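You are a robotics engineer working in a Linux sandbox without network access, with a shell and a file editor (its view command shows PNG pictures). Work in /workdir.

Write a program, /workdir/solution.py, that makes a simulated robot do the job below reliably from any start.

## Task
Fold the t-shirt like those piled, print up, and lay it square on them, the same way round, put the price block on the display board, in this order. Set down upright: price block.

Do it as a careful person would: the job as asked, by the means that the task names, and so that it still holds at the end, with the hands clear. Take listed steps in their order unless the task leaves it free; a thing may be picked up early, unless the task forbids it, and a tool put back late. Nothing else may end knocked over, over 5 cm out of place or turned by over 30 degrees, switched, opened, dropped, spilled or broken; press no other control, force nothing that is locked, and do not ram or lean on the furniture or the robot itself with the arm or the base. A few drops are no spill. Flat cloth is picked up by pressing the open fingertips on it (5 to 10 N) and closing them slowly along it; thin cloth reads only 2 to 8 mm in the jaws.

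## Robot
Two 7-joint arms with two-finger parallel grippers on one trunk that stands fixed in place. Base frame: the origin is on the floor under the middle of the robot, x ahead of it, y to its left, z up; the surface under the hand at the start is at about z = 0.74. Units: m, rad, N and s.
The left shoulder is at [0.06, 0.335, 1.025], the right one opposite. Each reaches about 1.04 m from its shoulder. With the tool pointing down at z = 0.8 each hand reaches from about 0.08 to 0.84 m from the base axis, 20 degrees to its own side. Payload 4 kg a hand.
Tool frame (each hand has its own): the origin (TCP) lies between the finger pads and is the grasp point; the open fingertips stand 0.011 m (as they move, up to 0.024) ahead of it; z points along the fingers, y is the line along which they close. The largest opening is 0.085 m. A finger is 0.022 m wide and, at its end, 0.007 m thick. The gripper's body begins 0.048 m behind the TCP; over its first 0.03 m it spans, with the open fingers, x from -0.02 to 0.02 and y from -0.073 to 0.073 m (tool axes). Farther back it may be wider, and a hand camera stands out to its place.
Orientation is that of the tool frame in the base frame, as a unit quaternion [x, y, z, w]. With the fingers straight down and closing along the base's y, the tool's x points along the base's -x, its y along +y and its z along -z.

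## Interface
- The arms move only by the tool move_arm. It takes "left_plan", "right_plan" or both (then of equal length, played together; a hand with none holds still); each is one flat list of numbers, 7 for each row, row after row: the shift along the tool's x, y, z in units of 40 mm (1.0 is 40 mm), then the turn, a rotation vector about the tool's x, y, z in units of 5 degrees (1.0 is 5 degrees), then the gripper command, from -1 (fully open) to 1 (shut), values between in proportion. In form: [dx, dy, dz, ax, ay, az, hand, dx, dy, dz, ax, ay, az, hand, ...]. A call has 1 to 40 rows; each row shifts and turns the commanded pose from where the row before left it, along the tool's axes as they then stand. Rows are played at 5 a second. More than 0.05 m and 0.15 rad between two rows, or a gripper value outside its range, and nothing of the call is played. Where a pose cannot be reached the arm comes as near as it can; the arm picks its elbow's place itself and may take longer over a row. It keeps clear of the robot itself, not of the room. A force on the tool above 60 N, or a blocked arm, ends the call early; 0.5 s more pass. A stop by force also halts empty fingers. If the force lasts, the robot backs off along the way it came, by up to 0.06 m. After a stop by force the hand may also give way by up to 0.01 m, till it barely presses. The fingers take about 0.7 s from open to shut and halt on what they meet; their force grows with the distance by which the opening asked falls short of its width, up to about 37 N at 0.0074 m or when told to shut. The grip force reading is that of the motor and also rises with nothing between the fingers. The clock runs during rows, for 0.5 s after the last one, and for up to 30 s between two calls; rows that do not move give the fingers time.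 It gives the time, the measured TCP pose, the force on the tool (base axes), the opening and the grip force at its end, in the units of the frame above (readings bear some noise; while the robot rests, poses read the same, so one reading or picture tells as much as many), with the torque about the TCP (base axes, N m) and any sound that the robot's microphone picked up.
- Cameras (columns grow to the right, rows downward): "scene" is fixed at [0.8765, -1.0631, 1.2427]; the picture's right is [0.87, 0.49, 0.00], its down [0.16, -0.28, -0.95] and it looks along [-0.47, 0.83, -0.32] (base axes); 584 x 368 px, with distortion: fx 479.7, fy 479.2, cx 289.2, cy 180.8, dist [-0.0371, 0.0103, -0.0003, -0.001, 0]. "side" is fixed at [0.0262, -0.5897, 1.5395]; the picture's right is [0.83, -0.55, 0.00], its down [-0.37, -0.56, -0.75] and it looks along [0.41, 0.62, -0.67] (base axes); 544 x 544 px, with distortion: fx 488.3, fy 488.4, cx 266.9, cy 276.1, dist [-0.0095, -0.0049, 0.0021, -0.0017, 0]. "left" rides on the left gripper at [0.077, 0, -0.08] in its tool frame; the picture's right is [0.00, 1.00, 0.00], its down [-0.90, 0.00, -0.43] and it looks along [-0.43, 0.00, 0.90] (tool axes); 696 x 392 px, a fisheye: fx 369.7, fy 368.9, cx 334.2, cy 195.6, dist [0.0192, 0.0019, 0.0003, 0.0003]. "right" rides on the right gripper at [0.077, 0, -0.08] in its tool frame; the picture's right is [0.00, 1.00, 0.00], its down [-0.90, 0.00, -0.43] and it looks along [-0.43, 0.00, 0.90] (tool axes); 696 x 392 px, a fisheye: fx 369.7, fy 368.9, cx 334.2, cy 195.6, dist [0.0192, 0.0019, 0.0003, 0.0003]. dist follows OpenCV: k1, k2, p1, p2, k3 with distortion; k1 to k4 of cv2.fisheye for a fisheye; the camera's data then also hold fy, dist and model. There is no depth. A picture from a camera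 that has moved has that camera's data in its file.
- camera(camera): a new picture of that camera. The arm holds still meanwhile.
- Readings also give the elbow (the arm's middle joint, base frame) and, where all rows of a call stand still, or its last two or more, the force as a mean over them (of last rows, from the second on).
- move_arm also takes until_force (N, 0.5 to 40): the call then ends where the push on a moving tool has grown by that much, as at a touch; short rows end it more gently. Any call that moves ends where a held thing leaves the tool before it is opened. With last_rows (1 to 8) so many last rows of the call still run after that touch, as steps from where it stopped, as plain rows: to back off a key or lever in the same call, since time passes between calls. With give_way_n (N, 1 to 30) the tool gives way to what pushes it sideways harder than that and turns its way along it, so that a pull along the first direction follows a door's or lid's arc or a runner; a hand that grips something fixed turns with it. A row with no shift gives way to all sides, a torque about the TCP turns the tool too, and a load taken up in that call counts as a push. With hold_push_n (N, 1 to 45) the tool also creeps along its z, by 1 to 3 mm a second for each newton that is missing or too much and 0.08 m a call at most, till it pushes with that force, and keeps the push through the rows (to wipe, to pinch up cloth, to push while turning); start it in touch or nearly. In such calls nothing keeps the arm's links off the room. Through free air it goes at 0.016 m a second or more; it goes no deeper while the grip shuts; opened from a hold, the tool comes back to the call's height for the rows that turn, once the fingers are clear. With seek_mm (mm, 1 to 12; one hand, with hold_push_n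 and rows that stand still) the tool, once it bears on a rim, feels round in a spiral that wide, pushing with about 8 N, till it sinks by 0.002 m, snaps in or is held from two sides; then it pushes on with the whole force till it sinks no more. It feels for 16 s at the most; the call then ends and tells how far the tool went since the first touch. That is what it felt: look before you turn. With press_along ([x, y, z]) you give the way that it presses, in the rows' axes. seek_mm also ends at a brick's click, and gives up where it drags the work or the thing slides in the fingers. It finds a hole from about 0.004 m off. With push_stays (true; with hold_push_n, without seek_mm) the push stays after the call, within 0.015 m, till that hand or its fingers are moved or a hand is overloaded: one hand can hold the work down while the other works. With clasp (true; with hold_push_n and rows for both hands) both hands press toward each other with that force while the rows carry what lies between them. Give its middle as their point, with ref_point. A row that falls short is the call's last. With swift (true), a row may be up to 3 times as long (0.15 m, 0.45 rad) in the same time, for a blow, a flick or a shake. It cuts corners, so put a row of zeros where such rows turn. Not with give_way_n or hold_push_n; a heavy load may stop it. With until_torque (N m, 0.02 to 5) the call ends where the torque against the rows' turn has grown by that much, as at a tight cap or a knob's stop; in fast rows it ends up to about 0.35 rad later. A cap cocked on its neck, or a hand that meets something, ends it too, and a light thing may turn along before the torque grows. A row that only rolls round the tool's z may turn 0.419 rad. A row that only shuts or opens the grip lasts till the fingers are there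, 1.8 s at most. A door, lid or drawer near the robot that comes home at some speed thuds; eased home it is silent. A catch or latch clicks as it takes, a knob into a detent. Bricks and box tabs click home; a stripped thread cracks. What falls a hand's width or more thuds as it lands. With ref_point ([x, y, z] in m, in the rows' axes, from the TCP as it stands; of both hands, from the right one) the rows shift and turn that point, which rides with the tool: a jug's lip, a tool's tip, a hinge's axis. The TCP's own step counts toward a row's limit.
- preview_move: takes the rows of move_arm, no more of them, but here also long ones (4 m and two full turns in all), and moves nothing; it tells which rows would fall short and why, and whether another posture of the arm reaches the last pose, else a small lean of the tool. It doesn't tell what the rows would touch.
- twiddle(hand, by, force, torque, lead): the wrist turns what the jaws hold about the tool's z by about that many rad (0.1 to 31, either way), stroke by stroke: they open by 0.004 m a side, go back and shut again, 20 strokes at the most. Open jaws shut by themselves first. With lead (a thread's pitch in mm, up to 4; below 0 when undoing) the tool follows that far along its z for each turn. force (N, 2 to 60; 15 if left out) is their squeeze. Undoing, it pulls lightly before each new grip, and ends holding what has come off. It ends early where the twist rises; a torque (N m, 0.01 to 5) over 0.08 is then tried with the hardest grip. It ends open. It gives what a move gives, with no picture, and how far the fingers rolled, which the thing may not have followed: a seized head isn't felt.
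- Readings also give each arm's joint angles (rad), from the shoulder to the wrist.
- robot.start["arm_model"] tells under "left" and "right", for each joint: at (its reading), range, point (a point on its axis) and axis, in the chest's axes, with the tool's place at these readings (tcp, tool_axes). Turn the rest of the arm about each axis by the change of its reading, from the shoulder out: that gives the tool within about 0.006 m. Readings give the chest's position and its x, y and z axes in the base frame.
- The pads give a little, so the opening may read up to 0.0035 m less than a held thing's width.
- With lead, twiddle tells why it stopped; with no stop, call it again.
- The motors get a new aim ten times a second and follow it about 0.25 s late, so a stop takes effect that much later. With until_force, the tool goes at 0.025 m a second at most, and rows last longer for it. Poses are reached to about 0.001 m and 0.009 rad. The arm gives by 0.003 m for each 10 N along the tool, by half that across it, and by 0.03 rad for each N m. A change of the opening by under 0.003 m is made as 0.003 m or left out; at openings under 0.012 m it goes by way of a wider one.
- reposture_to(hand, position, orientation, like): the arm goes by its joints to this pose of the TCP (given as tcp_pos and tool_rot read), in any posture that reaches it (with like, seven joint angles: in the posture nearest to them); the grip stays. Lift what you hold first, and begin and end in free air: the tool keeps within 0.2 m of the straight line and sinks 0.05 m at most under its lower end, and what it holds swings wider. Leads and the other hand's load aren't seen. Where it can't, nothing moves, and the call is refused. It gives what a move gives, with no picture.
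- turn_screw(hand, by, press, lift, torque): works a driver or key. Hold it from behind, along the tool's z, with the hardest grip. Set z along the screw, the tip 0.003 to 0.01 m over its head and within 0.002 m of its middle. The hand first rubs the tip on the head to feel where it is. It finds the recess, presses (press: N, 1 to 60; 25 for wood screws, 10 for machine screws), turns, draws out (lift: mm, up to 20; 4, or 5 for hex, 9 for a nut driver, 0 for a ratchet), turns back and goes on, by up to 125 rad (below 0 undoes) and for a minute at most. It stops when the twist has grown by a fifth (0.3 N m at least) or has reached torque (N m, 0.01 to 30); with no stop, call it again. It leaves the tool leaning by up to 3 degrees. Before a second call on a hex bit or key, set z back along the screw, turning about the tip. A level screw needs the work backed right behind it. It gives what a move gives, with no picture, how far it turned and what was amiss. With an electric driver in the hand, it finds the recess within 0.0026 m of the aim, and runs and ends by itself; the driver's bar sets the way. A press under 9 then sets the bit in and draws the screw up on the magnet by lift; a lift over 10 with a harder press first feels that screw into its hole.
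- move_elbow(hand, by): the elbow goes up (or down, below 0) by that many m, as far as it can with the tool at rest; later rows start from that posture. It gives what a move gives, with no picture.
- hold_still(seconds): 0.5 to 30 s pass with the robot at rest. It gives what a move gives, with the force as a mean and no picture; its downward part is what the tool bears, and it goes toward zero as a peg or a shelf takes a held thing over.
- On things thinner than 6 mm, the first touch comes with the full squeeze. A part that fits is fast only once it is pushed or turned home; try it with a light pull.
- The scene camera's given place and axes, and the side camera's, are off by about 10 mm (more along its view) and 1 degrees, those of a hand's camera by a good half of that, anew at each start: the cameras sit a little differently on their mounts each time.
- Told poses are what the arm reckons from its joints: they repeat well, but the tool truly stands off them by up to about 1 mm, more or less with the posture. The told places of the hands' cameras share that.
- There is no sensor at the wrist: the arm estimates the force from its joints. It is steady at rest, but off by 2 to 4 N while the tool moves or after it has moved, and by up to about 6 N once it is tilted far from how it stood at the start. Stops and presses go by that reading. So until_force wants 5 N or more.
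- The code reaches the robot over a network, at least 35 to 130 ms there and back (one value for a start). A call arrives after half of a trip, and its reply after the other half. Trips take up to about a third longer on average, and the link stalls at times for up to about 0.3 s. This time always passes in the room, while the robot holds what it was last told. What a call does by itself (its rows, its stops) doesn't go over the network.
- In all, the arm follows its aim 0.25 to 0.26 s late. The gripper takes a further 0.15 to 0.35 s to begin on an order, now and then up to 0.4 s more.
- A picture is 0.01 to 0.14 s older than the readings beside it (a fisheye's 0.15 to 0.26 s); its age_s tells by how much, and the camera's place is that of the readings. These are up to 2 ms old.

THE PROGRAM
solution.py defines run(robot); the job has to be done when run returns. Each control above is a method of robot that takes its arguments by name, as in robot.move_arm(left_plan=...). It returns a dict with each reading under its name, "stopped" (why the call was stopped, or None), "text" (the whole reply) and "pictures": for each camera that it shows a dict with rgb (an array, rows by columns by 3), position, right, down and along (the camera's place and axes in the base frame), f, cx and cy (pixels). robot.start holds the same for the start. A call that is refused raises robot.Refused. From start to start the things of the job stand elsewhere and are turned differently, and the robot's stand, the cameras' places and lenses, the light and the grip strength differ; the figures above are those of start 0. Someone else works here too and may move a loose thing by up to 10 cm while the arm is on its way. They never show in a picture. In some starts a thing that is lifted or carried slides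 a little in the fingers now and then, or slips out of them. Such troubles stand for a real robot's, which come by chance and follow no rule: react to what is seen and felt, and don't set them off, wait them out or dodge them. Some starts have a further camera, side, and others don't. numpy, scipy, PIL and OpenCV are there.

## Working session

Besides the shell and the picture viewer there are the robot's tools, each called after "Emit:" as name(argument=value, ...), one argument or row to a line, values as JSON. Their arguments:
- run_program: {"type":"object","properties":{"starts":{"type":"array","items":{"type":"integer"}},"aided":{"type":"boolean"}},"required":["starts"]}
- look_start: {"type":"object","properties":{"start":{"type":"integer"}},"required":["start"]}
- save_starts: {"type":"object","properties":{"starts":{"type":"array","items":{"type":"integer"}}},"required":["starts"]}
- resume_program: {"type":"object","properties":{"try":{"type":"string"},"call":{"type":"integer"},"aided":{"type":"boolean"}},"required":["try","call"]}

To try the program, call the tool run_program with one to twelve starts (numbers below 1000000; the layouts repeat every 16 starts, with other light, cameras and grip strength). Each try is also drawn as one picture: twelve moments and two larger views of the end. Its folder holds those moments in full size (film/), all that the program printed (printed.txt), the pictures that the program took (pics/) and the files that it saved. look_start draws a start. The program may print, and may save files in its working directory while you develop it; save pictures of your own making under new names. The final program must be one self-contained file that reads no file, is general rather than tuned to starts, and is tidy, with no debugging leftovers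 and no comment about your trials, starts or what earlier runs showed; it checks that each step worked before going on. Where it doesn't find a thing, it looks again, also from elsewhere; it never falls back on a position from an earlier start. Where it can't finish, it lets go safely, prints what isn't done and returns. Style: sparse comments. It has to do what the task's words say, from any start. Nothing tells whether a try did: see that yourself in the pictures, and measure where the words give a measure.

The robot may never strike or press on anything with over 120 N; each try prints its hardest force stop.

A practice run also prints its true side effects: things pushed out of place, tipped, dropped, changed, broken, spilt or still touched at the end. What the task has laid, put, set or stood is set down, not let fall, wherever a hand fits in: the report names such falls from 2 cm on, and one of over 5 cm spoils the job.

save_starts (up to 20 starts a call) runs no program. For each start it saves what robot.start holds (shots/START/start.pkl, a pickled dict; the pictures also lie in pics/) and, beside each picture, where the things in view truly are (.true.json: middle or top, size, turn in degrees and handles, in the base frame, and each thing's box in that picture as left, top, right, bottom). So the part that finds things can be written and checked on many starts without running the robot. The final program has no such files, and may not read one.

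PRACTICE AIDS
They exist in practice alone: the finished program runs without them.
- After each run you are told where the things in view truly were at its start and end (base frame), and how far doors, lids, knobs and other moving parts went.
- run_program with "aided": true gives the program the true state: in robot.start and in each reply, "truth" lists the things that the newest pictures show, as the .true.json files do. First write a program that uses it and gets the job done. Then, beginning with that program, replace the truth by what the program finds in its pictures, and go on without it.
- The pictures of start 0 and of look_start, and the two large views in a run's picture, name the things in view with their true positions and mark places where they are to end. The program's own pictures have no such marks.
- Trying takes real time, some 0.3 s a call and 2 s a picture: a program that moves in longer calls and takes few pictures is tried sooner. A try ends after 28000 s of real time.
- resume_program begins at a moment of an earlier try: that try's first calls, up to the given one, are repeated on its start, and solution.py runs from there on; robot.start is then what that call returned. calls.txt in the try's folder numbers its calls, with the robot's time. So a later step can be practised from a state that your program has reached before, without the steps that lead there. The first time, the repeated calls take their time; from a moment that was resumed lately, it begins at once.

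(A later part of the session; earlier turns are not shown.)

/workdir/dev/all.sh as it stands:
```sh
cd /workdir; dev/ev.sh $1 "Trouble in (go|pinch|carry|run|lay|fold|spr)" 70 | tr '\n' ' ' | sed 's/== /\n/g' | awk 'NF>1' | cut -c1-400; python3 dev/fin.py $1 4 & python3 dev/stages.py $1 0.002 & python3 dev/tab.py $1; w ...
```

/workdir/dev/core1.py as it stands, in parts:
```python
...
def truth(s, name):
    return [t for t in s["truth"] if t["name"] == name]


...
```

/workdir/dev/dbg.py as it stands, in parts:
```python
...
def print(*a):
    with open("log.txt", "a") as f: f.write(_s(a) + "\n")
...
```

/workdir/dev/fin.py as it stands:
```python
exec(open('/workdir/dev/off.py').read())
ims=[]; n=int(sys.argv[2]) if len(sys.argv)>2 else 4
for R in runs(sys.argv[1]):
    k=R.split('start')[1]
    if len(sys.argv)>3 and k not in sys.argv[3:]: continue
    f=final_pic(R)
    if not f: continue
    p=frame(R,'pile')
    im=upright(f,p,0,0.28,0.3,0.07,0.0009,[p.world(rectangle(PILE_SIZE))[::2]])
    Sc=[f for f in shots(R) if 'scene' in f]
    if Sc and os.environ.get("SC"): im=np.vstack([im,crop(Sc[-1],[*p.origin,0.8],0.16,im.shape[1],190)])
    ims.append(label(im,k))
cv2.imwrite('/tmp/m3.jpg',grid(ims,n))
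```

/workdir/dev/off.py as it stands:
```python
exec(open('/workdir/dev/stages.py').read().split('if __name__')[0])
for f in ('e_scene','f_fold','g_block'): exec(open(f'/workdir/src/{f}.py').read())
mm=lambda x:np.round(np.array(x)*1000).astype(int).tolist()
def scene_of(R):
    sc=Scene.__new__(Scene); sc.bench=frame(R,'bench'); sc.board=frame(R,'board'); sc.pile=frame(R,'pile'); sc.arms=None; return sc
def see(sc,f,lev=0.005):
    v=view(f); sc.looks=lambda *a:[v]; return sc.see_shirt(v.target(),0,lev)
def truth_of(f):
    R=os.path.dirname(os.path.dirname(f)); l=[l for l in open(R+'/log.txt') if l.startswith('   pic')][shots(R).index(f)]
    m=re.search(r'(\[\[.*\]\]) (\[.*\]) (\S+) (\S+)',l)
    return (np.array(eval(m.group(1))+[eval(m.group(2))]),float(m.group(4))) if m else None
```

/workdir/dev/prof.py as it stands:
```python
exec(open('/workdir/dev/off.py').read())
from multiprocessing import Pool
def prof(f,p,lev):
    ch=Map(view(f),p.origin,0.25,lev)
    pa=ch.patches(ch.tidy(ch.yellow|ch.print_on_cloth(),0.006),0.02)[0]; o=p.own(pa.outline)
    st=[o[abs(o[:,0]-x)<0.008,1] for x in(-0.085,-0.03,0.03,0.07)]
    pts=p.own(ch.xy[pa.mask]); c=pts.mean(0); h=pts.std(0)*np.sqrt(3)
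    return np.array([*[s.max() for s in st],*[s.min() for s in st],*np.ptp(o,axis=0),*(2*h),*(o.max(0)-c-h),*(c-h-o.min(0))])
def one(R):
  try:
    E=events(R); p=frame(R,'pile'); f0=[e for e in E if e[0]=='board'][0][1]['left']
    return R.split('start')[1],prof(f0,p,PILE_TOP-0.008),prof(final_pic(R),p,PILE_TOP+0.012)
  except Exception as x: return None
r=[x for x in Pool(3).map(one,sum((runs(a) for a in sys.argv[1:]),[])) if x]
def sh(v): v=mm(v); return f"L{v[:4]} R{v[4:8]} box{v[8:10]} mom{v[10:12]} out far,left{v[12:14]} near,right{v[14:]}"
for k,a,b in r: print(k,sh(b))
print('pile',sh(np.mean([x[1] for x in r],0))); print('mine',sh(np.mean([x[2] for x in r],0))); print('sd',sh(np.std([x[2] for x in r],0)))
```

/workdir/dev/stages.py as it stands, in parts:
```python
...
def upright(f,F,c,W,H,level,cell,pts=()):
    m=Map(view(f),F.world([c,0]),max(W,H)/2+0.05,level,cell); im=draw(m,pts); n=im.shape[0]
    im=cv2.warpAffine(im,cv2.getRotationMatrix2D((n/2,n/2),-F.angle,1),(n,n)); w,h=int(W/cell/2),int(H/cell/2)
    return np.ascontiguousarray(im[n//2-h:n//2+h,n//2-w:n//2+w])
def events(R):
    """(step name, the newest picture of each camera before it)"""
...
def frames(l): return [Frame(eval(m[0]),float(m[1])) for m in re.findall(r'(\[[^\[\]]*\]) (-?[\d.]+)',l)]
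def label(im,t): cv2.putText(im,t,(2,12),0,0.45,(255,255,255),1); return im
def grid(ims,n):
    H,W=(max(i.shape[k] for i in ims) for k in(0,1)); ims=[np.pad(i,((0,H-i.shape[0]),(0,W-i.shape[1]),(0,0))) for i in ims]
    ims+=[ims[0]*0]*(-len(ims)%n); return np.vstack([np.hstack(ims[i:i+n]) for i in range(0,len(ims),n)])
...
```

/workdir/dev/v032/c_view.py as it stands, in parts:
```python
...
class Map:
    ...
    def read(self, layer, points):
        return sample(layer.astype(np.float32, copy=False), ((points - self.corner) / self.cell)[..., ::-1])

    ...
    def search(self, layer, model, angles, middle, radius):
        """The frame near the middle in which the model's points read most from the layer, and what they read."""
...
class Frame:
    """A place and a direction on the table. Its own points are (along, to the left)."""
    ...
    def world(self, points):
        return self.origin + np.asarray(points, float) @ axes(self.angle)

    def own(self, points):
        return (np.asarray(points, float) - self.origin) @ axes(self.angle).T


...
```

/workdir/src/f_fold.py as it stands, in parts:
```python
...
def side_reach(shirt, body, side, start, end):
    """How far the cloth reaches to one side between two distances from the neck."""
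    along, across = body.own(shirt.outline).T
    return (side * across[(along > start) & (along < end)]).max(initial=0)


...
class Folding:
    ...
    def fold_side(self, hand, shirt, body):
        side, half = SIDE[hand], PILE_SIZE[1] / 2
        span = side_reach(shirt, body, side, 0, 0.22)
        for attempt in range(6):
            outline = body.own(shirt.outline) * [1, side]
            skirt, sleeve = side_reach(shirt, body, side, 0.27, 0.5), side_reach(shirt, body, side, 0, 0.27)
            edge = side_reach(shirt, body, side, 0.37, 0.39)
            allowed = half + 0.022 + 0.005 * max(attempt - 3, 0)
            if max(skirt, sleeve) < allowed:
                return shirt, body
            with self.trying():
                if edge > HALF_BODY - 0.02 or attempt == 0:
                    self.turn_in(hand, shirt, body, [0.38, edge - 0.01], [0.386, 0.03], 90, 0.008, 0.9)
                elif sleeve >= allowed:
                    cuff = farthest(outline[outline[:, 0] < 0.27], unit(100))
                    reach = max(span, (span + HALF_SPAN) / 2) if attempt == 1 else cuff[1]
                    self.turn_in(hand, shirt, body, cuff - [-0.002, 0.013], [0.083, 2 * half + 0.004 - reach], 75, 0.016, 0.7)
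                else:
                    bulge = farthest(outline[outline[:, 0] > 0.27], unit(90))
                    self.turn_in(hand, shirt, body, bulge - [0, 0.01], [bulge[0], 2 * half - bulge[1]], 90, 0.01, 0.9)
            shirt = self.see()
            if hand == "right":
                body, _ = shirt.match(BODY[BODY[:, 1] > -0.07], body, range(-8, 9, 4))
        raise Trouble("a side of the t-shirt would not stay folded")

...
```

Emit:
run_program(
  starts=[112,113,114,115,116,118,119,120,122,124,126,142],
)

```text
start 112: the program ran to its end; ended at 221 s after 92 calls; force stops 0; side effects: none; picture: runs/033_start112/film.png
truly, at the start (base frame, m): yellow t-shirt middle [0.53, -0.367, 0.772], its own corners (two of the hem, then the upper outer ends) [[0.456, -0.396, 0.741], [0.523, -0.366, 0.741], [0.608, -0.445, 0.741], [0.454, -0.311, 0.741]], the middle of its top edge [0.617, -0.363, 0.745], 20% lying open; price block middle [0.403, 0.467, 0.758], turned -84.0 degrees; display board top [0.376, 0.209, 0.752], turned -74.0 degrees; folded yellow t-shirt middle [0.534, 0.253, 0.783], turned -73.0 degrees; folded yellow t-shirt middle [0.536, 0.256, 0.762], turned -74.0 degrees; display board middle [0.501, 0.245, 0.746], turned -74.0 degrees
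truly, at the end (base frame, m): yellow t-shirt middle [0.529, 0.254, 0.807], its own corners (two of the hem, then the upper outer ends) [[0.595, 0.325, 0.795], [0.604, 0.232, 0.798], [0.566, 0.305, 0.814], [0.613, 0.22, 0.797]], the middle of its top edge [0.645, 0.301, 0.788], 27% lying open; price block middle [0.377, 0.208, 0.77], turned -74.0 degrees; display board top [0.376, 0.209, 0.752], turned -74.0 degrees; folded yellow t-shirt middle [0.533, 0.253, 0.783], turned -73.0 degrees; display board middle [0.501, 0.245, 0.746], turned -74.0 degrees; folded yellow t-shirt middle [0.535, 0.256, 0.762], turned -74.0 degrees

start 113: the program ran to its end; ended at 213 s after 88 calls; force stops 0; side effects: none; picture: runs/033_start113/film.png
truly, at the start (base frame, m): yellow t-shirt middle [0.639, -0.446, 0.772], its own corners (two of the hem, then the upper outer ends) [[0.561, -0.434, 0.741], [0.633, -0.441, 0.741], [0.666, -0.553, 0.741], [0.602, -0.359, 0.741]], the middle of its top edge [0.716, -0.487, 0.745], 21% lying open; price block middle [0.585, 0.312, 0.758], turned -87.0 degrees; display board top [0.515, 0.114, 0.752], turned -88.0 degrees; folded yellow t-shirt middle [0.679, 0.118, 0.783], turned -87.0 degrees; display board middle [0.645, 0.119, 0.746], turned -88.0 degrees; folded yellow t-shirt middle [0.681, 0.121, 0.762], turned -89.0 degrees
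truly, at the end (base frame, m): yellow t-shirt middle [0.664, 0.115, 0.808], its own corners (two of the hem, then the upper outer ends) [[0.765, 0.158, 0.795], [0.76, 0.091, 0.798], [0.707, 0.151, 0.808], [0.711, 0.04, 0.8]], the middle of its top edge [0.779, 0.119, 0.795], 24% lying open; price block middle [0.512, 0.113, 0.77], turned -88.0 degrees; display board top [0.515, 0.114, 0.752], turned -88.0 degrees; folded yellow t-shirt middle [0.678, 0.118, 0.783], turned -87.0 degrees; display board middle [0.645, 0.119, 0.746], turned -88.0 degrees; folded yellow t-shirt middle [0.681, 0.121, 0.762], turned -89.0 degrees

start 114: the program ran to its end; ended at 207 s after 83 calls; force stops 0; side effects: none; picture: runs/033_start114/film.png
truly, at the start (base frame, m): yellow t-shirt middle [0.652, -0.438, 0.772], its own corners (two of the hem, then the upper outer ends) [[0.573, -0.447, 0.741], [0.645, -0.435, 0.741], [0.707, -0.534, 0.741], [0.592, -0.365, 0.741]], the middle of its top edge [0.737, -0.456, 0.745], 21% lying open; price block middle [0.511, 0.403, 0.758], turned -84.0 degrees; display board top [0.46, 0.152, 0.752], turned -87.0 degrees; folded yellow t-shirt middle [0.624, 0.158, 0.783], turned -86.0 degrees; folded yellow t-shirt middle [0.626, 0.161, 0.762], turned -88.0 degrees; display board middle [0.59, 0.158, 0.746], turned -87.0 degrees
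truly, at the end (base frame, m): yellow t-shirt middle [0.615, 0.158, 0.808], its own corners (two of the hem, then the upper outer ends) [[0.705, 0.18, 0.802], [0.7, 0.134, 0.797], [0.663, 0.197, 0.815], [0.669, 0.099, 0.81]], the middle of its top edge [0.739, 0.165, 0.795], 25% lying open; price block middle [0.457, 0.152, 0.77], turned -87.0 degrees; display board top [0.46, 0.152, 0.752], turned -87.0 degrees; folded yellow t-shirt middle [0.624, 0.158, 0.783], turned -86.0 degrees; display board middle [0.59, 0.158, 0.746], turned -87.0 degrees; folded yellow t-shirt middle [0.626, 0.161, 0.762], turned -88.0 degrees

start 115: the program ran to its end; ended at 203 s after 83 calls; force stops 0; side effects: none; picture: runs/033_start115/film.png
truly, at the start (base frame, m): yellow t-shirt middle [0.681, -0.469, 0.772], its own corners (two of the hem, then the upper outer ends) [[0.604, -0.449, 0.741], [0.676, -0.463, 0.741], [0.697, -0.578, 0.741], [0.652, -0.379, 0.741]], the middle of its top edge [0.754, -0.516, 0.745], 21% lying open; price block middle [0.519, 0.378, 0.758], turned -63.0 degrees; display board top [0.461, 0.207, 0.752], turned -97.0 degrees; folded yellow t-shirt middle [0.623, 0.185, 0.783], turned -96.0 degrees; folded yellow t-shirt middle [0.626, 0.188, 0.762], turned -98.0 degrees; display board middle [0.59, 0.191, 0.746], turned -97.0 degrees
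truly, at the end (base frame, m): yellow t-shirt middle [0.616, 0.189, 0.806], its own corners (two of the hem, then the upper outer ends) [[0.707, 0.229, 0.795], [0.697, 0.146, 0.799], [0.641, 0.213, 0.815], [0.66, 0.13, 0.81]], the middle of its top edge [0.74, 0.177, 0.796], 29% lying open; price block middle [0.46, 0.207, 0.77], turned -97.0 degrees; display board top [0.461, 0.207, 0.752], turned -97.0 degrees; folded yellow t-shirt middle [0.622, 0.185, 0.783], turned -96.0 degrees; display board middle [0.59, 0.191, 0.746], turned -97.0 degrees; folded yellow t-shirt middle [0.626, 0.188, 0.762], turned -98.0 degrees

start 116: the program ran to its end; ended at 222 s after 87 calls; force stops 0; side effects: none; picture: runs/033_start116/film.png
truly, at the start (base frame, m): yellow t-shirt middle [0.443, -0.579, 0.772], its own corners (two of the hem, then the upper outer ends) [[0.364, -0.569, 0.741], [0.437, -0.575, 0.741], [0.473, -0.685, 0.741], [0.403, -0.494, 0.741]], the middle of its top edge [0.521, -0.618, 0.745], 21% lying open; price block middle [0.411, 0.31, 0.758], turned -92.0 degrees; display board top [0.377, 0.084, 0.752], turned -88.0 degrees; folded yellow t-shirt middle [0.54, 0.087, 0.783], turned -88.0 degrees; folded yellow t-shirt middle [0.543, 0.09, 0.762], turned -89.0 degrees; display board middle [0.507, 0.088, 0.746], turned -88.0 degrees
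truly, at the end (base frame, m): yellow t-shirt middle [0.533, 0.093, 0.809], its own corners (two of the hem, then the upper outer ends) [[0.619, 0.115, 0.795], [0.615, 0.054, 0.801], [0.562, 0.129, 0.813], [0.567, 0.037, 0.813]], the middle of its top edge [0.651, 0.105, 0.795], 25% lying open; price block middle [0.377, 0.084, 0.77], turned -88.0 degrees; display board top [0.377, 0.084, 0.752], turned -88.0 degrees; folded yellow t-shirt middle [0.54, 0.087, 0.783], turned -88.0 degrees; display board middle [0.507, 0.088, 0.746], turned -88.0 degrees; folded yellow t-shirt middle [0.543, 0.09, 0.762], turned -89.0 degrees

start 118: the program ran to its end; ended at 216 s after 88 calls; force stops 0; side effects: none; picture: runs/033_start118/film.png
truly, at the start (base frame, m): yellow t-shirt middle [0.707, -0.388, 0.772], its own corners (two of the hem, then the upper outer ends) [[0.63, -0.367, 0.741], [0.702, -0.382, 0.741], [0.723, -0.497, 0.741], [0.679, -0.297, 0.741]], the middle of its top edge [0.779, -0.436, 0.745], 20% lying open; price block middle [0.599, 0.504, 0.758], turned -114.0 degrees; display board top [0.569, 0.258, 0.752], turned -95.0 degrees; folded yellow t-shirt middle [0.732, 0.241, 0.783], turned -95.0 degrees; display board middle [0.699, 0.246, 0.746], turned -95.0 degrees; folded yellow t-shirt middle [0.735, 0.244, 0.762], turned -96.0 degrees
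truly, at the end (base frame, m): yellow t-shirt middle [0.726, 0.237, 0.807], its own corners (two of the hem, then the upper outer ends) [[0.836, 0.24, 0.799], [0.822, 0.189, 0.798], [0.757, 0.262, 0.815], [0.788, 0.186, 0.805]], the middle of its top edge [0.836, 0.237, 0.805], 26% lying open; price block middle [0.567, 0.261, 0.77], turned -96.0 degrees; display board top [0.569, 0.258, 0.752], turned -95.0 degrees; folded yellow t-shirt middle [0.732, 0.241, 0.783], turned -95.0 degrees; display board middle [0.699, 0.246, 0.746], turned -95.0 degrees; folded yellow t-shirt middle [0.735, 0.244, 0.762], turned -96.0 degrees

start 119: the program ran to its end; ended at 223 s after 93 calls; force stops 0; side effects: none; picture: runs/033_start119/film.png
truly, at the start (base frame, m): yellow t-shirt middle [0.389, -0.446, 0.772], its own corners (two of the hem, then the upper outer ends) [[0.313, -0.467, 0.741], [0.382, -0.444, 0.741], [0.458, -0.532, 0.741], [0.32, -0.382, 0.741]], the middle of its top edge [0.476, -0.451, 0.745], 21% lying open; price block middle [0.358, 0.454, 0.758], turned -83.0 degrees; display board top [0.311, 0.197, 0.752], turned -93.0 degrees; folded yellow t-shirt middle [0.474, 0.187, 0.783], turned -92.0 degrees; folded yellow t-shirt middle [0.477, 0.19, 0.762], turned -94.0 degrees; display board middle [0.441, 0.191, 0.746], turned -93.0 degrees
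truly, at the end (base frame, m): yellow t-shirt middle [0.47, 0.195, 0.807], its own corners (two of the hem, then the upper outer ends) [[0.556, 0.265, 0.796], [0.561, 0.18, 0.799], [0.524, 0.2, 0.812], [0.517, 0.132, 0.805]], the middle of its top edge [0.589, 0.184, 0.794], 25% lying open; price block middle [0.311, 0.197, 0.77], turned -93.0 degrees; display board top [0.311, 0.197, 0.752], turned -93.0 degrees; folded yellow t-shirt middle [0.474, 0.187, 0.783], turned -92.0 degrees; display board middle [0.441, 0.191, 0.746], turned -93.0 degrees; folded yellow t-shirt middle [0.477, 0.19, 0.762], turned -94.0 degrees

start 120: the program ran to its end; ended at 207 s after 83 calls; force stops 0; side effects: none; picture: runs/033_start120/film.png
truly, at the start (base frame, m): yellow t-shirt middle [0.563, -0.428, 0.772], its own corners (two of the hem, then the upper outer ends) [[0.484, -0.43, 0.741], [0.557, -0.425, 0.741], [0.609, -0.529, 0.741], [0.511, -0.35, 0.741]], the middle of its top edge [0.647, -0.454, 0.745], 20% lying open; price block middle [0.456, 0.411, 0.758], turned -96.0 degrees; display board top [0.423, 0.177, 0.752], turned -83.0 degrees; folded yellow t-shirt middle [0.585, 0.196, 0.783], turned -82.0 degrees; folded yellow t-shirt middle [0.587, 0.2, 0.762], turned -83.0 degrees; display board middle [0.552, 0.194, 0.746], turned -83.0 degrees
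truly, at the end (base frame, m): yellow t-shirt middle [0.576, 0.193, 0.808], its own corners (two of the hem, then the upper outer ends) [[0.65, 0.265, 0.795], [0.67, 0.18, 0.801], [0.626, 0.223, 0.805], [0.642, 0.148, 0.811]], the middle of its top edge [0.697, 0.196, 0.795], 26% lying open; price block middle [0.423, 0.175, 0.77], turned -83.0 degrees; display board top [0.423, 0.177, 0.752], turned -83.0 degrees; folded yellow t-shirt middle [0.585, 0.196, 0.783], turned -82.0 degrees; display board middle [0.552, 0.194, 0.746], turned -83.0 degrees; folded yellow t-shirt middle [0.587, 0.2, 0.762], turned -83.0 degrees

start 122: the program ran to its end; ended at 207 s after 84 calls; force stops 0; side effects: none; picture: runs/033_start122/film.png
truly, at the start (base frame, m): yellow t-shirt middle [0.622, -0.396, 0.772], its own corners (two of the hem, then the upper outer ends) [[0.548, -0.37, 0.741], [0.618, -0.39, 0.741], [0.63, -0.506, 0.741], [0.601, -0.304, 0.741]], the middle of its top edge [0.691, -0.449, 0.745], 20% lying open; price block middle [0.481, 0.453, 0.758], turned -114.0 degrees; display board top [0.411, 0.251, 0.752], turned -99.0 degrees; folded yellow t-shirt middle [0.572, 0.224, 0.783], turned -98.0 degrees; folded yellow t-shirt middle [0.575, 0.226, 0.762], turned -100.0 degrees; display board middle [0.539, 0.231, 0.746], turned -99.0 degrees
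truly, at the end (base frame, m): yellow t-shirt middle [0.567, 0.223, 0.807], its own corners (two of the hem, then the upper outer ends) [[0.662, 0.269, 0.797], [0.638, 0.187, 0.801], [0.638, 0.237, 0.806], [0.594, 0.161, 0.807]], the middle of its top edge [0.69, 0.206, 0.793], 29% lying open; price block middle [0.409, 0.252, 0.77], turned -99.0 degrees; display board top [0.411, 0.251, 0.752], turned -99.0 degrees; folded yellow t-shirt middle [0.572, 0.224, 0.783], turned -98.0 degrees; display board middle [0.539, 0.231, 0.746], turned -99.0 degrees; folded yellow t-shirt middle [0.575, 0.226, 0.762], turned -100.0 degrees

start 124: the program ran to its end; ended at 195 s after 83 calls; force stops 0; side effects: none; picture: runs/033_start124/film.png
truly, at the start (base frame, m): yellow t-shirt middle [0.678, -0.338, 0.772], its own corners (two of the hem, then the upper outer ends) [[0.599, -0.327, 0.741], [0.672, -0.334, 0.741], [0.707, -0.445, 0.741], [0.639, -0.252, 0.741]], the middle of its top edge [0.756, -0.377, 0.745], 21% lying open; price block middle [0.588, 0.545, 0.758], turned -91.0 degrees; display board top [0.509, 0.3, 0.752], turned -93.0 degrees; folded yellow t-shirt middle [0.672, 0.289, 0.783], turned -92.0 degrees; display board middle [0.639, 0.293, 0.746], turned -93.0 degrees; folded yellow t-shirt middle [0.675, 0.292, 0.762], turned -94.0 degrees
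truly, at the end (base frame, m): yellow t-shirt middle [0.661, 0.288, 0.809], its own corners (two of the hem, then the upper outer ends) [[0.739, 0.33, 0.804], [0.741, 0.251, 0.798], [0.702, 0.335, 0.823], [0.707, 0.249, 0.815]], the middle of its top edge [0.784, 0.285, 0.795], 27% lying open; price block middle [0.508, 0.299, 0.77], turned -93.0 degrees; display board top [0.509, 0.3, 0.752], turned -93.0 degrees; folded yellow t-shirt middle [0.672, 0.289, 0.783], turned -92.0 degrees; display board middle [0.639, 0.293, 0.746], turned -93.0 degrees; folded yellow t-shirt middle [0.675, 0.292, 0.762], turned -94.0 degrees

start 126: the program ran to its end; ended at 207 s after 85 calls; force stops 0; side effects: none; picture: runs/033_start126/film.png
truly, at the start (base frame, m): yellow t-shirt middle [0.518, 0.024, 0.772], its own corners (two of the hem, then the upper outer ends) [[0.447, -0.013, 0.741], [0.51, 0.024, 0.741], [0.603, -0.046, 0.741], [0.436, 0.072, 0.741]], the middle of its top edge [0.604, 0.037, 0.745], 20% lying open; price block middle [0.413, 0.911, 0.758], turned -81.0 degrees; display board top [0.381, 0.712, 0.752], turned -105.0 degrees
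truly, at the end (base frame, m): yellow t-shirt middle [0.527, 0.662, 0.807], its own corners (two of the hem, then the upper outer ends) [[0.606, 0.7, 0.795], [0.593, 0.588, 0.798], [0.588, 0.676, 0.809], [0.551, 0.603, 0.803]], the middle of its top edge [0.657, 0.63, 0.792], 28% lying open; price block middle [0.383, 0.717, 0.77], turned -105.0 degrees; display board top [0.381, 0.712, 0.752], turned -105.0 degrees; folded yellow t-shirt middle [0.538, 0.667, 0.783], turned -105.0 degrees; display board middle [0.507, 0.678, 0.746], turned -105.0 degrees; folded yellow t-shirt middle [0.542, 0.669, 0.762], turned -106.0 degrees

start 142: the program ran to its end; ended at 200 s after 82 calls; force stops 0; side effects: none; picture: runs/033_start142/film.png
truly, at the start (base frame, m): yellow t-shirt middle [0.518, 0.024, 0.772], its own corners (two of the hem, then the upper outer ends) [[0.447, -0.013, 0.741], [0.51, 0.024, 0.741], [0.603, -0.046, 0.741], [0.436, 0.071, 0.741]], the middle of its top edge [0.604, 0.037, 0.745], 20% lying open; price block middle [0.414, 0.911, 0.758], turned -81.0 degrees; display board top [0.381, 0.712, 0.752], turned -105.0 degrees; display board middle [0.507, 0.678, 0.746], turned -105.0 degrees; folded yellow t-shirt middle [0.539, 0.667, 0.783], turned -105.0 degrees; folded yellow t-shirt middle [0.542, 0.669, 0.762], turned -106.0 degrees
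truly, at the end (base frame, m): yellow t-shirt middle [0.523, 0.656, 0.808], its own corners (two of the hem, then the upper outer ends) [[0.6, 0.69, 0.795], [0.584, 0.599, 0.796], [0.579, 0.687, 0.813], [0.574, 0.589, 0.806]], the middle of its top edge [0.645, 0.622, 0.796], 27% lying open; price block middle [0.381, 0.717, 0.77], turned -105.0 degrees; display board top [0.381, 0.712, 0.752], turned -105.0 degrees; folded yellow t-shirt middle [0.538, 0.667, 0.783], turned -105.0 degrees; display board middle [0.507, 0.678, 0.746], turned -105.0 degrees; folded yellow t-shirt middle [0.542, 0.669, 0.762], turned -106.0 degrees
```

```bash
cd /workdir && SC=1 dev/all.sh 033; python3 dev/prof.py 033
```

```text
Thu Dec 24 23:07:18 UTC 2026 
112 h1t4 hemW 143 L [212,216] W [172,169] w 7.2/6.1 6.5/4.6 col [127,19] [131,6] [121,20] box [-116,-85] [123,99] [239,184] 0.74 [T]
113 h1t4 hemW 138 L [201,209] W [169,155] w 7.5/6.8 6.8/6.5 col [117,14] [119,2] [127,-10] box [-120,-89] [108,91] [229,180] 0.87 [T]
114 h1t4 hemW 146 L [204,205] W [169,156] w 6.1/7.5 5.4/6.8 col [124,4] [113,5] box [-118,-85] [119,91] [237,175] 0.89 [T]
115 h1t4 hemW 151 L [203,215] W [179,176] w 5.9/8.2 5.1/7.0 col [107,7] [115,13] box [-115,-93] [119,104] [234,197] 0.88 [T]
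116 h1t4 hemW 145 L [201,212] W [170,162] w 7.0/7.0 6.4/6.4 col [132,7] [113,21] box [-115,-85] [117,99] [233,184] 0.87 [T]
118 h1t4 hemW 135 L [194,193] W [178,165] w 7.7/8.0 6.7/5.8 col [105,29] [130,0] [96,22] box [-113,-97] [108,96] [221,193] 0.74 [T]
119 h1t4 hemW 140 L [189,200] W [166,158] w 7.1/8.2 6.8/6.8 col [129,-21] [129,1] [115,9] box [-110,-85] [123,108] [233,193] 0.83 [T]
120 h1t4 hemW 138 L [203,204] W [163,154] w 6.4/6.9 6.0/5.5 col [122,-1] [112,-10] box [-118,-88] [118,101] [235,189] 0.83 [T]
122 h1t4 hemW 154 L [207,213] W [174,171] w 4.8/8.8 4.0/7.5 col [125,7] [120,8] box [-115,-100] [123,102] [237,202] 0.84 [T]
124 h1t4 hemW 155 L [213,211] W [169,176] w 6.1/9.7 5.0/6.1 col [130,-1] [113,7] box [-120,-88] [122,90] [242,178] 0.89 [T]
126 h1t4 hemW 158 L [211,210] W [173,182] w 6.7/6.1 6.1/5.1 col [124,-4] [115,3] box [-124,-103] [126,87] [251,190] 0.84 [T]
142 h1t4 hemW 150 L [211,218] W [177,170] w 6.8/6.8 6.0/6.0 col [123,-9] [115,-8] box [-123,-103] [122,87] [245,190] 0.86 [T]
112 L[80, 82, 97, 99] R[-79, -82, -85, -85] box[239, 184] mom[224, 169] out far,left[7, 11] near,right[8, 3]
113 L[80, 83, 89, 91] R[-79, -82, -86, -88] box[229, 180] mom[214, 166] out far,left[8, 9] near,right[7, 5]
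114 L[80, 81, 88, 91] R[-79, -82, -85, -84] box[237, 175] mom[223, 164] out far,left[7, 7] near,right[7, 4]
115 L[85, 96, 102, 98] R[-82, -86, -91, -93] box[234, 197] mom[221, 180] out far,left[7, 10] near,right[6, 6]
116 L[80, 89, 98, 98] R[-78, -82, -85, -84] box[233, 184] mom[216, 171] out far,left[8, 9] near,right[9, 4]
118 L[81, 86, 93, 96] R[-83, -87, -95, -96] box[221, 193] mom[209, 175] out far,left[5, 9] near,right[7, 9]
119 L[80, 95, 105, 108] R[-78, -81, -84, -85] box[233, 193] mom[210, 174] out far,left[14, 16] near,right[9, 4]
120 L[80, 82, 98, 85] R[-80, -82, -87, -88] box[235, 189] mom[216, 168] out far,left[11, 17] near,right[9, 4]
122 L[86, 88, 99, 102] R[-80, -89, -95, -98] box[237, 202] mom[220, 179] out far,left[8, 12] near,right[10, 11]
124 L[81, 85, 90, 87] R[-84, -84, -87, -86] box[242, 178] mom[224, 168] out far,left[12, 6] near,right[6, 4]
126 L[80, 81, 86, 86] R[-93, -93, -101, -94] box[251, 190] mom[226, 173] out far,left[13, 6] near,right[11, 10]
142 L[80, 83, 85, 87] R[-96, -96, -103, -97] box[245, 190] mom[224, 176] out far,left[12, 6] near,right[9, 7]
pile L[85, 88, 90, 92] R[-84, -88, -90, -90] box[218, 182] mom[206, 174] out far,left[8, 5] near,right[4, 3]
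mine L[81, 86, 94, 94] R[-83, -86, -90, -90] box[236, 188] mom[219, 172] out far,left[9, 10] near,right[8, 6]
sd L[2, 5, 6, 7] R[6, 5, 6, 5] box[7, 8] mom[6, 5] out far,left[3, 3] near,right[1, 3]
```

View /tmp/m3.jpg

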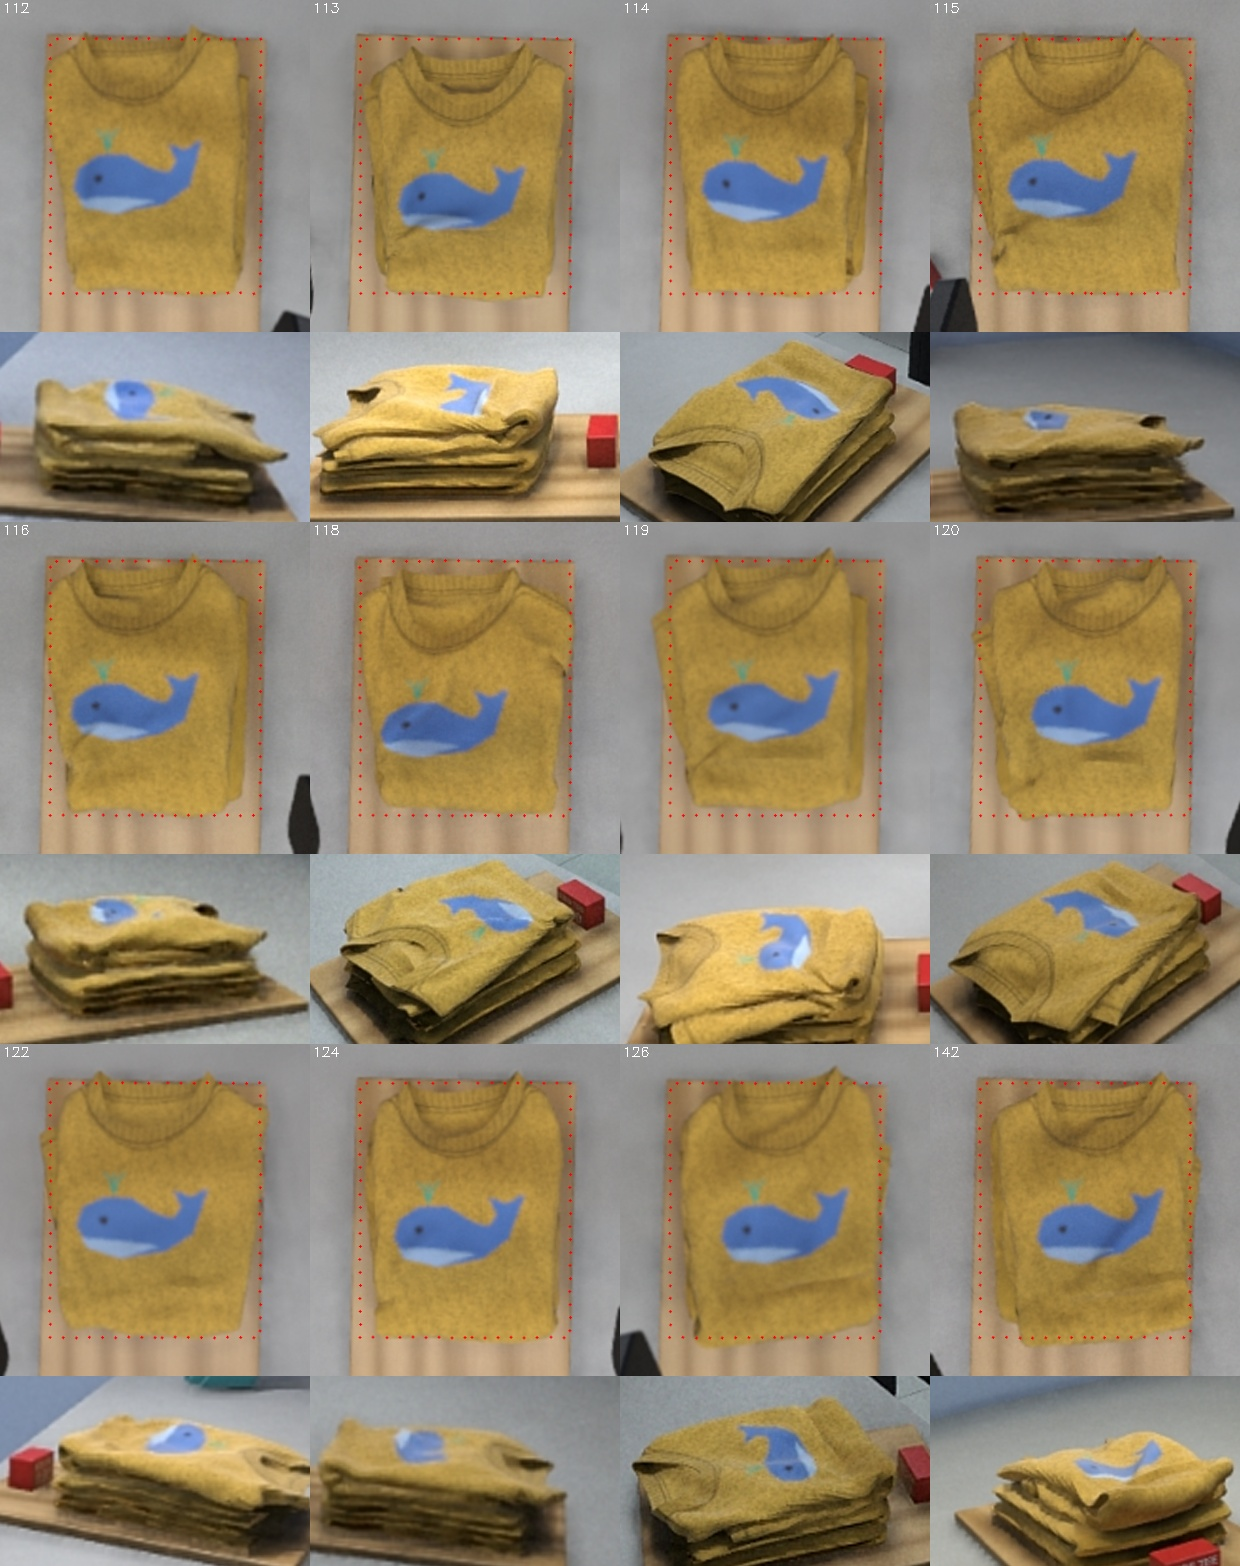

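```bash
cd /workdir && sed -i 's/2 \* half + 0.004 - reach/2 * half + 0.012 - reach/' src/f_fold.py && ls dev; for n in $(seq -w 001 025); do f=$(ls -d runs/${n}_* 2>/dev/null | head -1); [ -n "$f" ] && echo "$n $(ls -d runs/${n}_* | wc -l) $(grep -hoE 'def [a-z_]*(take|transfer|pile|lay|should|packet|tidy|smooth|pat|nudge)[a-z_]*' $f/solution.py | cut -c5- | tr '\n' ' ')"; done; cat dev/NOTES* 2>/dev/null | head -40
```

```text
all.sh
build.sh
core0.py
core1.py
dbg.py
e1.py
e2.py
e3.py
e4.py
e5.py
e_job_011.py
e_job_012.py
e_job_013.py
ed.py
ev.sh
fake.py
fin.py
ids.py
idtab.py
j1.py
j2.py
j3.py
lat.py
lib.py
mont.py
off.py
p1.py
prof.py
reg.py
seq.py
show.sh
stages.py
tab.py
tops.py
util.py
v016
v017
v020
v021
v023
v024
v025
v026
v029
v031
v032
v1.py
var.py
var_redo.py
var_slip.py
vis0.py
002 1 play 
003 1 play 
004 4 play 
005 10 play 
006 12 play first_lay 
007 12 take_stock play tidy patches first_lay shoulders transfer 
008 12 take_stock play tidy patches first_lay transfer 
009 12 take_stock play tidy patches first_lay lay 
010 12 take_stock play tidy patches first_lay lay 
011 12 take_stock play tidy patches see_pile lay_by_cuffs lay_by_hem lay_on_pile over_pile 
012 12 take_stock play tidy patches see_pile lay_by_cuffs lay_by_hem lay_on_pile over_pile 
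013 12 take_stock play tidy patches see_pile lay_by_cuffs lay_by_hem lay_on_pile over_pile 
016 12 take_stock play tidy patches see_pile lay_by_cuffs lay_by_hem lay_on_pile 
017 12 take_stock play tidy patches see_pile lay_by_cuffs lay_by_hem lay_on_pile 
018 12 take_stock play tidy patches see_pile lay_by_cuffs lay_by_hem lay_on_pile lay_as_loop 
019 12 take_stock play tidy patches see_pile lay_by_cuffs lay_by_hem lay_on_pile 
020 12 take_stock play tidy patches see_pile lay_by_cuffs lay_by_hem smooth_sleeves lay_on_pile 
021 10 take_stock play tidy patches see_pile lay_by_cuffs lay_by_hem lay_on_pile lay_as_loop 
022 12 take_stock play tidy patches see_pile lay_by_cuffs lay_by_hem take_by_fold lay_on_pile 
023 12 take_stock play tidy patches see_pile lay_by_cuffs lay_by_hem take_by_fold lay_on_pile 
024 12 take_stock play tidy patches see_pile lay_by_cuffs lay_by_hem take_by_fold lay_on_pile 
025 12 take_stock play tidy patches see_pile lay_by_cuffs lay_by_hem take_by_fold lay_on_pile 
```

```bash
cd /workdir && grep -n -A32 "def transfer" $(ls -d runs/008_* | head -1)/solution.py | cut -c1-170; grep -n -A6 "def lay_as_loop" $(ls -d runs/021_* | head -1)/solution.py | cut -c1-170; grep -n -A14 "def lay(" $(ls -d runs/010_* | head -1)/solution.py | cut -c1-170; grep -n "^def \|^    #" dev/e[1-5].py | cut -c1-110 | head -40; sed -n 50,64p runs/032_start104/calls.txt | cut -c1-120
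```

```text
552:    def transfer(self, F, P):
553-        a = self.arms
554-        shirt = self.shirt(F.world([0.1, 0]), 0.4, 0.012)
555-        self.robot.camera(camera="scene")
556-        C = F.own(shirt.outline)
557-        far = C[C[:, 0] > C[:, 0].max() - 0.07]
558-        middle = (far[:, 1].max() + far[:, 1].min()) / 2
559-        edge = C[abs(C[:, 1] - middle) < 0.03, 0].max()
560-        print("packet", C.min(0), C.max(0))
561-        tw = P["tw"]
562-        h = P["th"]
563-        s = level_pose(h, F.world([edge + 0.006 - tw / 2, middle]), 0, F.angle, tw, -25 * SIDE[h] * F.left, -80 * SIDE[h])
564-        self.pinch({h: s})
565-        G = self.pile
566-        side = s[3:5] @ F.left
567-        spin = s[5] + G.angle - F.angle
568-        def at(d, z, lean): return pose(G.world([d, 0]), z, lean * G.ahead + side * G.left, spin)
569-        if h == 'right': a.hurry({'left': [pose([0.4, G.origin[1] + 0.35], 0.35)]})
570-        s = a.at[h]
571-        a.go({h: [alter(s, z=0.1, by=-0.03 * F.ahead), alter(s, z=0.2, by=-0.12 * F.ahead), alter(s, z=0.31, by=-0.12 * F.ahead), at(0.16, 0.31, 0)]}); log(a, "carry"
572-        self.robot.camera(camera="scene")
573-        a.go({h: [at(0.15, 0.25, 0), at(0.05, 0.19, 15), at(-0.05, 0.11, 35), at(-0.103, 0.06, 50)]}, 0.03); log(a, "placed")
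574-        self.let_go({h: -G.ahead}, 0.035)
575-        if h == 'right': a.hurry({h: [alter(a.at[h], z=0.22), self.parked(h)]})
576-        s = self.over(G.world([-0.02, 0]), 0.42)
577-        a.hurry({"left": [s, s]})
578-        self.view("left"); self.robot.camera(camera="scene"); log(a, "end")
579-
580-
581-def run(robot):
582-    key = start_id(robot)
583-    names = "close inset ten hem hh htop g rl wipe hg tw shut".split()
584-    P = dict(zip(names, {
841:    def lay_as_loop(self, shirt, body):
842-        """Hangs the packet from its open end and lays it, fold first, away from the robot, which turns it print up."""
843-        a, pile = self.arms, self.scene.pile
844-        outline = body.own(shirt.outline)
845-        half, spots = 0.072, {}
846-        for h, side in SIDE.items():
847-            first = min(outline[abs(outline[:, 1] - side * half) < 0.012, 0].min(), 0) - 0.009
595:    def lay(self, F, P, shut):
596-        a, G, w = self.arms, self.pile, self.w
597-        p = lambda along, z, lean=0: self.across(F, along, z, w, lean, shut)
598-        g = lambda along, z, lean=0: self.across(G, along, z + PILE_TOP, w, lean, shut)
599-        T = P["T"]
600-        if T == 3:
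601-            self.both(p(0.03, 0.07), p(0.09, 0.17), p(0.18, 0.24), p(0.19, 0.31))
602-            a.raise_elbows()
603-            self.both(g(-0.115, 0.26), g(-0.115, 0.24)); log(a, "carry"); self.robot.camera(camera="scene")
604-            self.both(g(-0.1, 0.2), g(-0.02, 0.17), g(0.05, 0.1), g(0.08, 0.04), g(0.085, 0.012), step=0.03)
605-        if T == 1:
606-            self.both(p(0.18, 0.07), p(0.12, 0.17), p(0.05, 0.24), p(0.05, 0.3))
607-            a.raise_elbows()
608-            self.both(g(0.15, 0.26, 20), g(0.15, 0.215, 20)); log(a, "carry"); self.robot.camera(camera="scene")
609-            self.both(g(0.13, 0.18, 20), g(0.03, 0.155, 25), g(-0.05, 0.09, 35), g(-0.078, 0.04, 40), g(-0.085, 0.012, 40), step=0.03)
dev/e1.py:1:def run(robot):
dev/e2.py:1:def run(robot):
dev/e3.py:1:def run(robot):
dev/e4.py:1:def run(robot):
dev/e5.py:1:def run(robot):
50 144.1 s move_arm
51 146.6 s move_elbow
52 151.9 s move_arm
53 154.9 s move_arm
54 157.4 s move_arm
55 159.4 s move_arm
56 162.1 s move_arm
57 162.2 s camera
58 165.4 s move_arm
59 165.5 s camera
60 169.0 s move_arm
61 172.0 s move_elbow
62 174.6 s move_arm
63 177.2 s move_arm
64 180.8 s move_arm
```

```bash
cd /workdir && cat > dev/truth.txt <<'E'
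032 100 0.62 0.114 0.63 0.044 0.648 0.086 0.54 0.087 -88
032 101 0.671 0.344 0.66 0.261 0.69 0.304 0.589 0.295 -87
032 102 0.81 0.306 0.811 0.202 0.842 0.227 0.732 0.241 -95
032 103 0.559 0.257 0.555 0.157 0.585 0.185 0.474 0.187 -92
032 104 0.659 0.296 0.667 0.16 0.703 0.214 0.585 0.196 -82
032 105 0.786 0.219 0.777 0.126 0.795 0.167 0.691 0.191 -102
032 106 0.679 0.272 0.647 0.145 0.668 0.212 0.571 0.224 -98
032 107 0.662 0.268 0.645 0.209 0.693 0.215 0.585 0.242 -99
032 108 0.749 0.325 0.745 0.243 0.787 0.281 0.672 0.289 -92
032 109 0.691 0.225 0.697 0.111 0.733 0.182 0.615 0.161 -85
032 111 0.605 0.341 0.595 0.245 0.646 0.278 0.528 0.298 -93
033 112 0.595 0.325 0.604 0.232 0.645 0.301 0.533 0.253 -73
033 113 0.765 0.158 0.76 0.091 0.779 0.119 0.678 0.118 -87
033 114 0.705 0.18 0.7 0.134 0.739 0.165 0.624 0.158 -86
033 115 0.707 0.229 0.697 0.146 0.74 0.177 0.622 0.185 -96
033 116 0.619 0.115 0.615 0.054 0.651 0.105 0.54 0.087 -88
033 118 0.836 0.24 0.822 0.189 0.836 0.237 0.732 0.241 -95
033 119 0.556 0.265 0.561 0.18 0.589 0.184 0.474 0.187 -92
033 120 0.65 0.265 0.67 0.18 0.697 0.196 0.585 0.196 -82
033 122 0.662 0.269 0.638 0.187 0.69 0.206 0.572 0.224 -98
033 124 0.739 0.33 0.741 0.251 0.784 0.285 0.672 0.289 -92
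033 126 0.606 0.7 0.593 0.588 0.657 0.63 0.538 0.667 -105
033 142 0.6 0.69 0.584 0.599 0.645 0.622 0.538 0.667 -105
E
cat > dev/vee.py <<'E'
exec(open('/workdir/dev/off.py').read())
rows=[]
for l in open('/workdir/dev/truth.txt'):
    n,k,*v=l.split(); v=np.array(v,float); R=f'/workdir/runs/{n}_start{k}'
    if len(sys.argv)>1 and n not in sys.argv[1:]: continue
    p=Frame(v[6:8],v[8]+90); h1,h2,nk=p.own(v[:6].reshape(3,2))
    E=events(R); sc=scene_of(R)
    i=[j for j,e in enumerate(E) if e[0]=='>fold_in_half'][-1]; b=frames(E[i][2])[0]; st=see(sc,E[i][1]['any'],0.008)
    mid=lambda x:(side_reach(st,b,1,x-.01,x+.01)-side_reach(st,b,-1,x-.01,x+.01))/2
    hw=[float(x) for x in re.findall(r'w=(\S+)',[e for e in E[i:] if e[0]=='pinch'][0][2])]
    j=[j for j,e in enumerate(E) if e[0]=='>lay_on_pile'][-1]; b2=frames(E[j][2])[0]
    pl=[e for e in E[j:] if e[0]=='pinch'][0][2]; w=[float(x) for x in re.findall(r'w=(\S+)',pl)]; o=[np.array(eval(x)) for x in re.findall(r'o=(\[.*?\])',pl)]
    g=[eval(x) for x in re.findall(r'array\((\[.*?\])',[e for e in E[j:] if e[0]=='take_by_fold'][0][2])]
    V=(h1[1]+h2[1])/2-nk[1]
    print(k,'V',mm(V),'hem',mm([h1[1],h2[1]]),'tilt',mm(h1[0]-h2[0]),'neck',mm(nk),'bend',mm(mid(0.39)),'turn',round(b2.angle-b.angle,1),'hw',hw,'w',w,'in',[int(abs(x[:2]@b2.left)) for x in o],'spin',[int(x[2]-b2.angle) for x in o],'skew',mm(g[0][0]-g[1][0]),'col',[mm(eval(re.search(r'\[.*?\]',e[2]).group(0))[1]) for e in E[j:] if e[0]=='see_collar'])
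E
python3 dev/vee.py | sed 's/, /,/g'
```

```text
100 V -6 hem [24,-46] tilt -8 neck [108,-5] bend 12 turn -1.1 hw [4.8,3.6] w [7.6,8.0] in [27,27] spin [-90,90] skew 2 col [6,5]
101 V 0 hem [45,-38] tilt 15 neck [101,4] bend 4 turn 5.5 hw [2.7,2.0] w [7.2,7.6] in [26,26] spin [-89,90] skew -2 col [21,8,7]
102 V 24 hem [72,-32] tilt -10 neck [111,-4] bend 10 turn 2.2 hw [4.4,2.0] w [6.4,6.4] in [27,27] spin [-89,90] skew 8 col [30,4,-1]
103 V 21 hem [73,-27] tilt 1 neck [111,2] bend 10 turn 6.8 hw [1.9,1.5] w [5.3,5.7] in [27,27] spin [-90,89] skew -2 col [9,10]
104 V 19 hem [89,-47] tilt 11 neck [119,1] bend 10 turn 2.2 hw [2.4,2.0] w [6.4,7.3] in [27,27] spin [-89,90] skew -2 col [13,7,6]
105 V 3 hem [47,-46] tilt -11 neck [107,-2] bend 6 turn -0.8 hw [1.6,3.1] w [5.7,7.3] in [27,27] spin [-89,90] skew 1 col [8,9]
106 V -4 hem [63,-68] tilt 14 neck [98,2] bend 6 turn -2.5 hw [4.4,4.4] w [6.5,7.7] in [27,27] spin [-89,90] skew 3 col [15,3,11]
107 V 17 hem [38,-23] tilt 8 neck [111,-10] bend 8 turn 2.2 hw [2.0,5.6] w [6.4,7.5] in [27,27] spin [-89,90] skew -2 col [-5,-5]
108 V 2 hem [39,-43] tilt 1 neck [115,-4] bend 23 turn -0.5 hw [4.0,2.9] w [7.6,7.6] in [26,26] spin [-90,89] skew 2 col [29,-13,-1]
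109 V -11 hem [57,-57] tilt 4 neck [119,11] bend 24 turn 3.2 hw [2.2,4.7] w [6.1,6.8] in [26,26] spin [-90,89] skew 0 col [9,15]
111 V 13 hem [47,-49] tilt 5 neck [119,-14] bend 11 turn 5.3 hw [2.4,2.4] w [6.4,6.8] in [27,27] spin [-90,89] skew 3 col [-3,-9]
112 V -8 hem [51,-41] tilt 19 neck [121,13] bend 22 turn 1.4 hw [1.5,4.2] w [7.2,6.1] in [27,27] spin [-90,89] skew -2 col [19,6,20]
113 V 6 hem [35,-31] tilt 8 neck [101,-4] bend 8 turn 1.7 hw [6.5,4.4] w [7.5,6.8] in [26,26] spin [-89,90] skew -3 col [14,2,-10]
114 V -5 hem [16,-29] tilt 8 neck [115,-1] bend 20 turn -2.1 hw [5.1,5.1] w [6.1,7.5] in [27,27] spin [-89,90] skew -3 col [4,5]
115 V 6 hem [53,-31] tilt 1 neck [118,4] bend 12 turn 5.3 hw [3.9,5.1] w [5.9,8.2] in [26,26] spin [-90,90] skew -3 col [7,13]
116 V -19 hem [25,-36] tilt 6 neck [112,14] bend 13 turn 5.4 hw [3.5,4.8] w [7.0,7.0] in [26,26] spin [-90,89] skew 0 col [7,21]
118 V -23 hem [8,-44] tilt 10 neck [104,5] bend 6 turn 0.9 hw [4.5,4.5] w [7.7,8.0] in [27,27] spin [-89,90] skew 1 col [29,0,22]
119 V 37 hem [81,-4] tilt -8 neck [115,1] bend 6 turn 8.9 hw [4.1,1.7] w [7.1,8.2] in [26,26] spin [-90,89] skew -6 col [-21,1,9]
120 V 31 hem [59,-28] tilt -8 neck [111,-16] bend 4 turn -0.4 hw [2.8,2.1] w [6.4,6.9] in [27,27] spin [-89,90] skew -2 col [-1,-10]
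122 V 16 hem [57,-27] tilt 12 neck [119,-1] bend -1 turn 3.3 hw [1.6,4.4] w [4.8,8.8] in [26,26] spin [-90,89] skew 0 col [7,8]
124 V 4 hem [43,-36] tilt -5 neck [112,0] bend -11 turn -1.7 hw [4.3,2.5] w [6.1,9.7] in [27,27] spin [-90,89] skew -2 col [-1,7]
126 V -1 hem [49,-62] tilt -16 neck [125,-5] bend 8 turn 0.5 hw [3.5,1.6] w [6.7,6.1] in [27,57] spin [-89,90] skew 13 col [-4,3]
142 V 8 hem [38,-54] tilt -8 neck [115,-16] bend 2 turn 3.2 hw [2.3,1.6] w [6.8,6.8] in [27,57] spin [-89,90] skew 11 col [-9,-8]
```

```bash
cd /workdir && cat > dev/pk.py <<'E'
exec(open('/workdir/dev/off.py').read())
ims=[]
for k in sys.argv[1:]:
    R=sorted(glob.glob(f'/workdir/runs/*{k}' if '_' in k else f'/workdir/runs/*_start{k}'))[-1]; E=events(R)
    e=[e for e in E if e[0]=='>fold_in_half'][-1]; b=frames(e[2])[0]
    e2=[e for e in E if e[0]=='>lay_on_pile'][-1]; b2=frames(e2[2])[0]
    ims.append(np.vstack([label(upright(e[1]['any'],b,0.33,0.22,0.22,0.008,0.001),k),upright(e2[1]['any'],b2,0.1,0.22,0.26,0.012,0.001,[b2.world([[x,0] for x in np.arange(0,0.21,0.02)])])]))
cv2.imwrite('/tmp/m1.jpg',grid(ims,8))
E
python3 dev/pk.py 119 120 102 103 104 116 118 109
```

```text
(no output)
```

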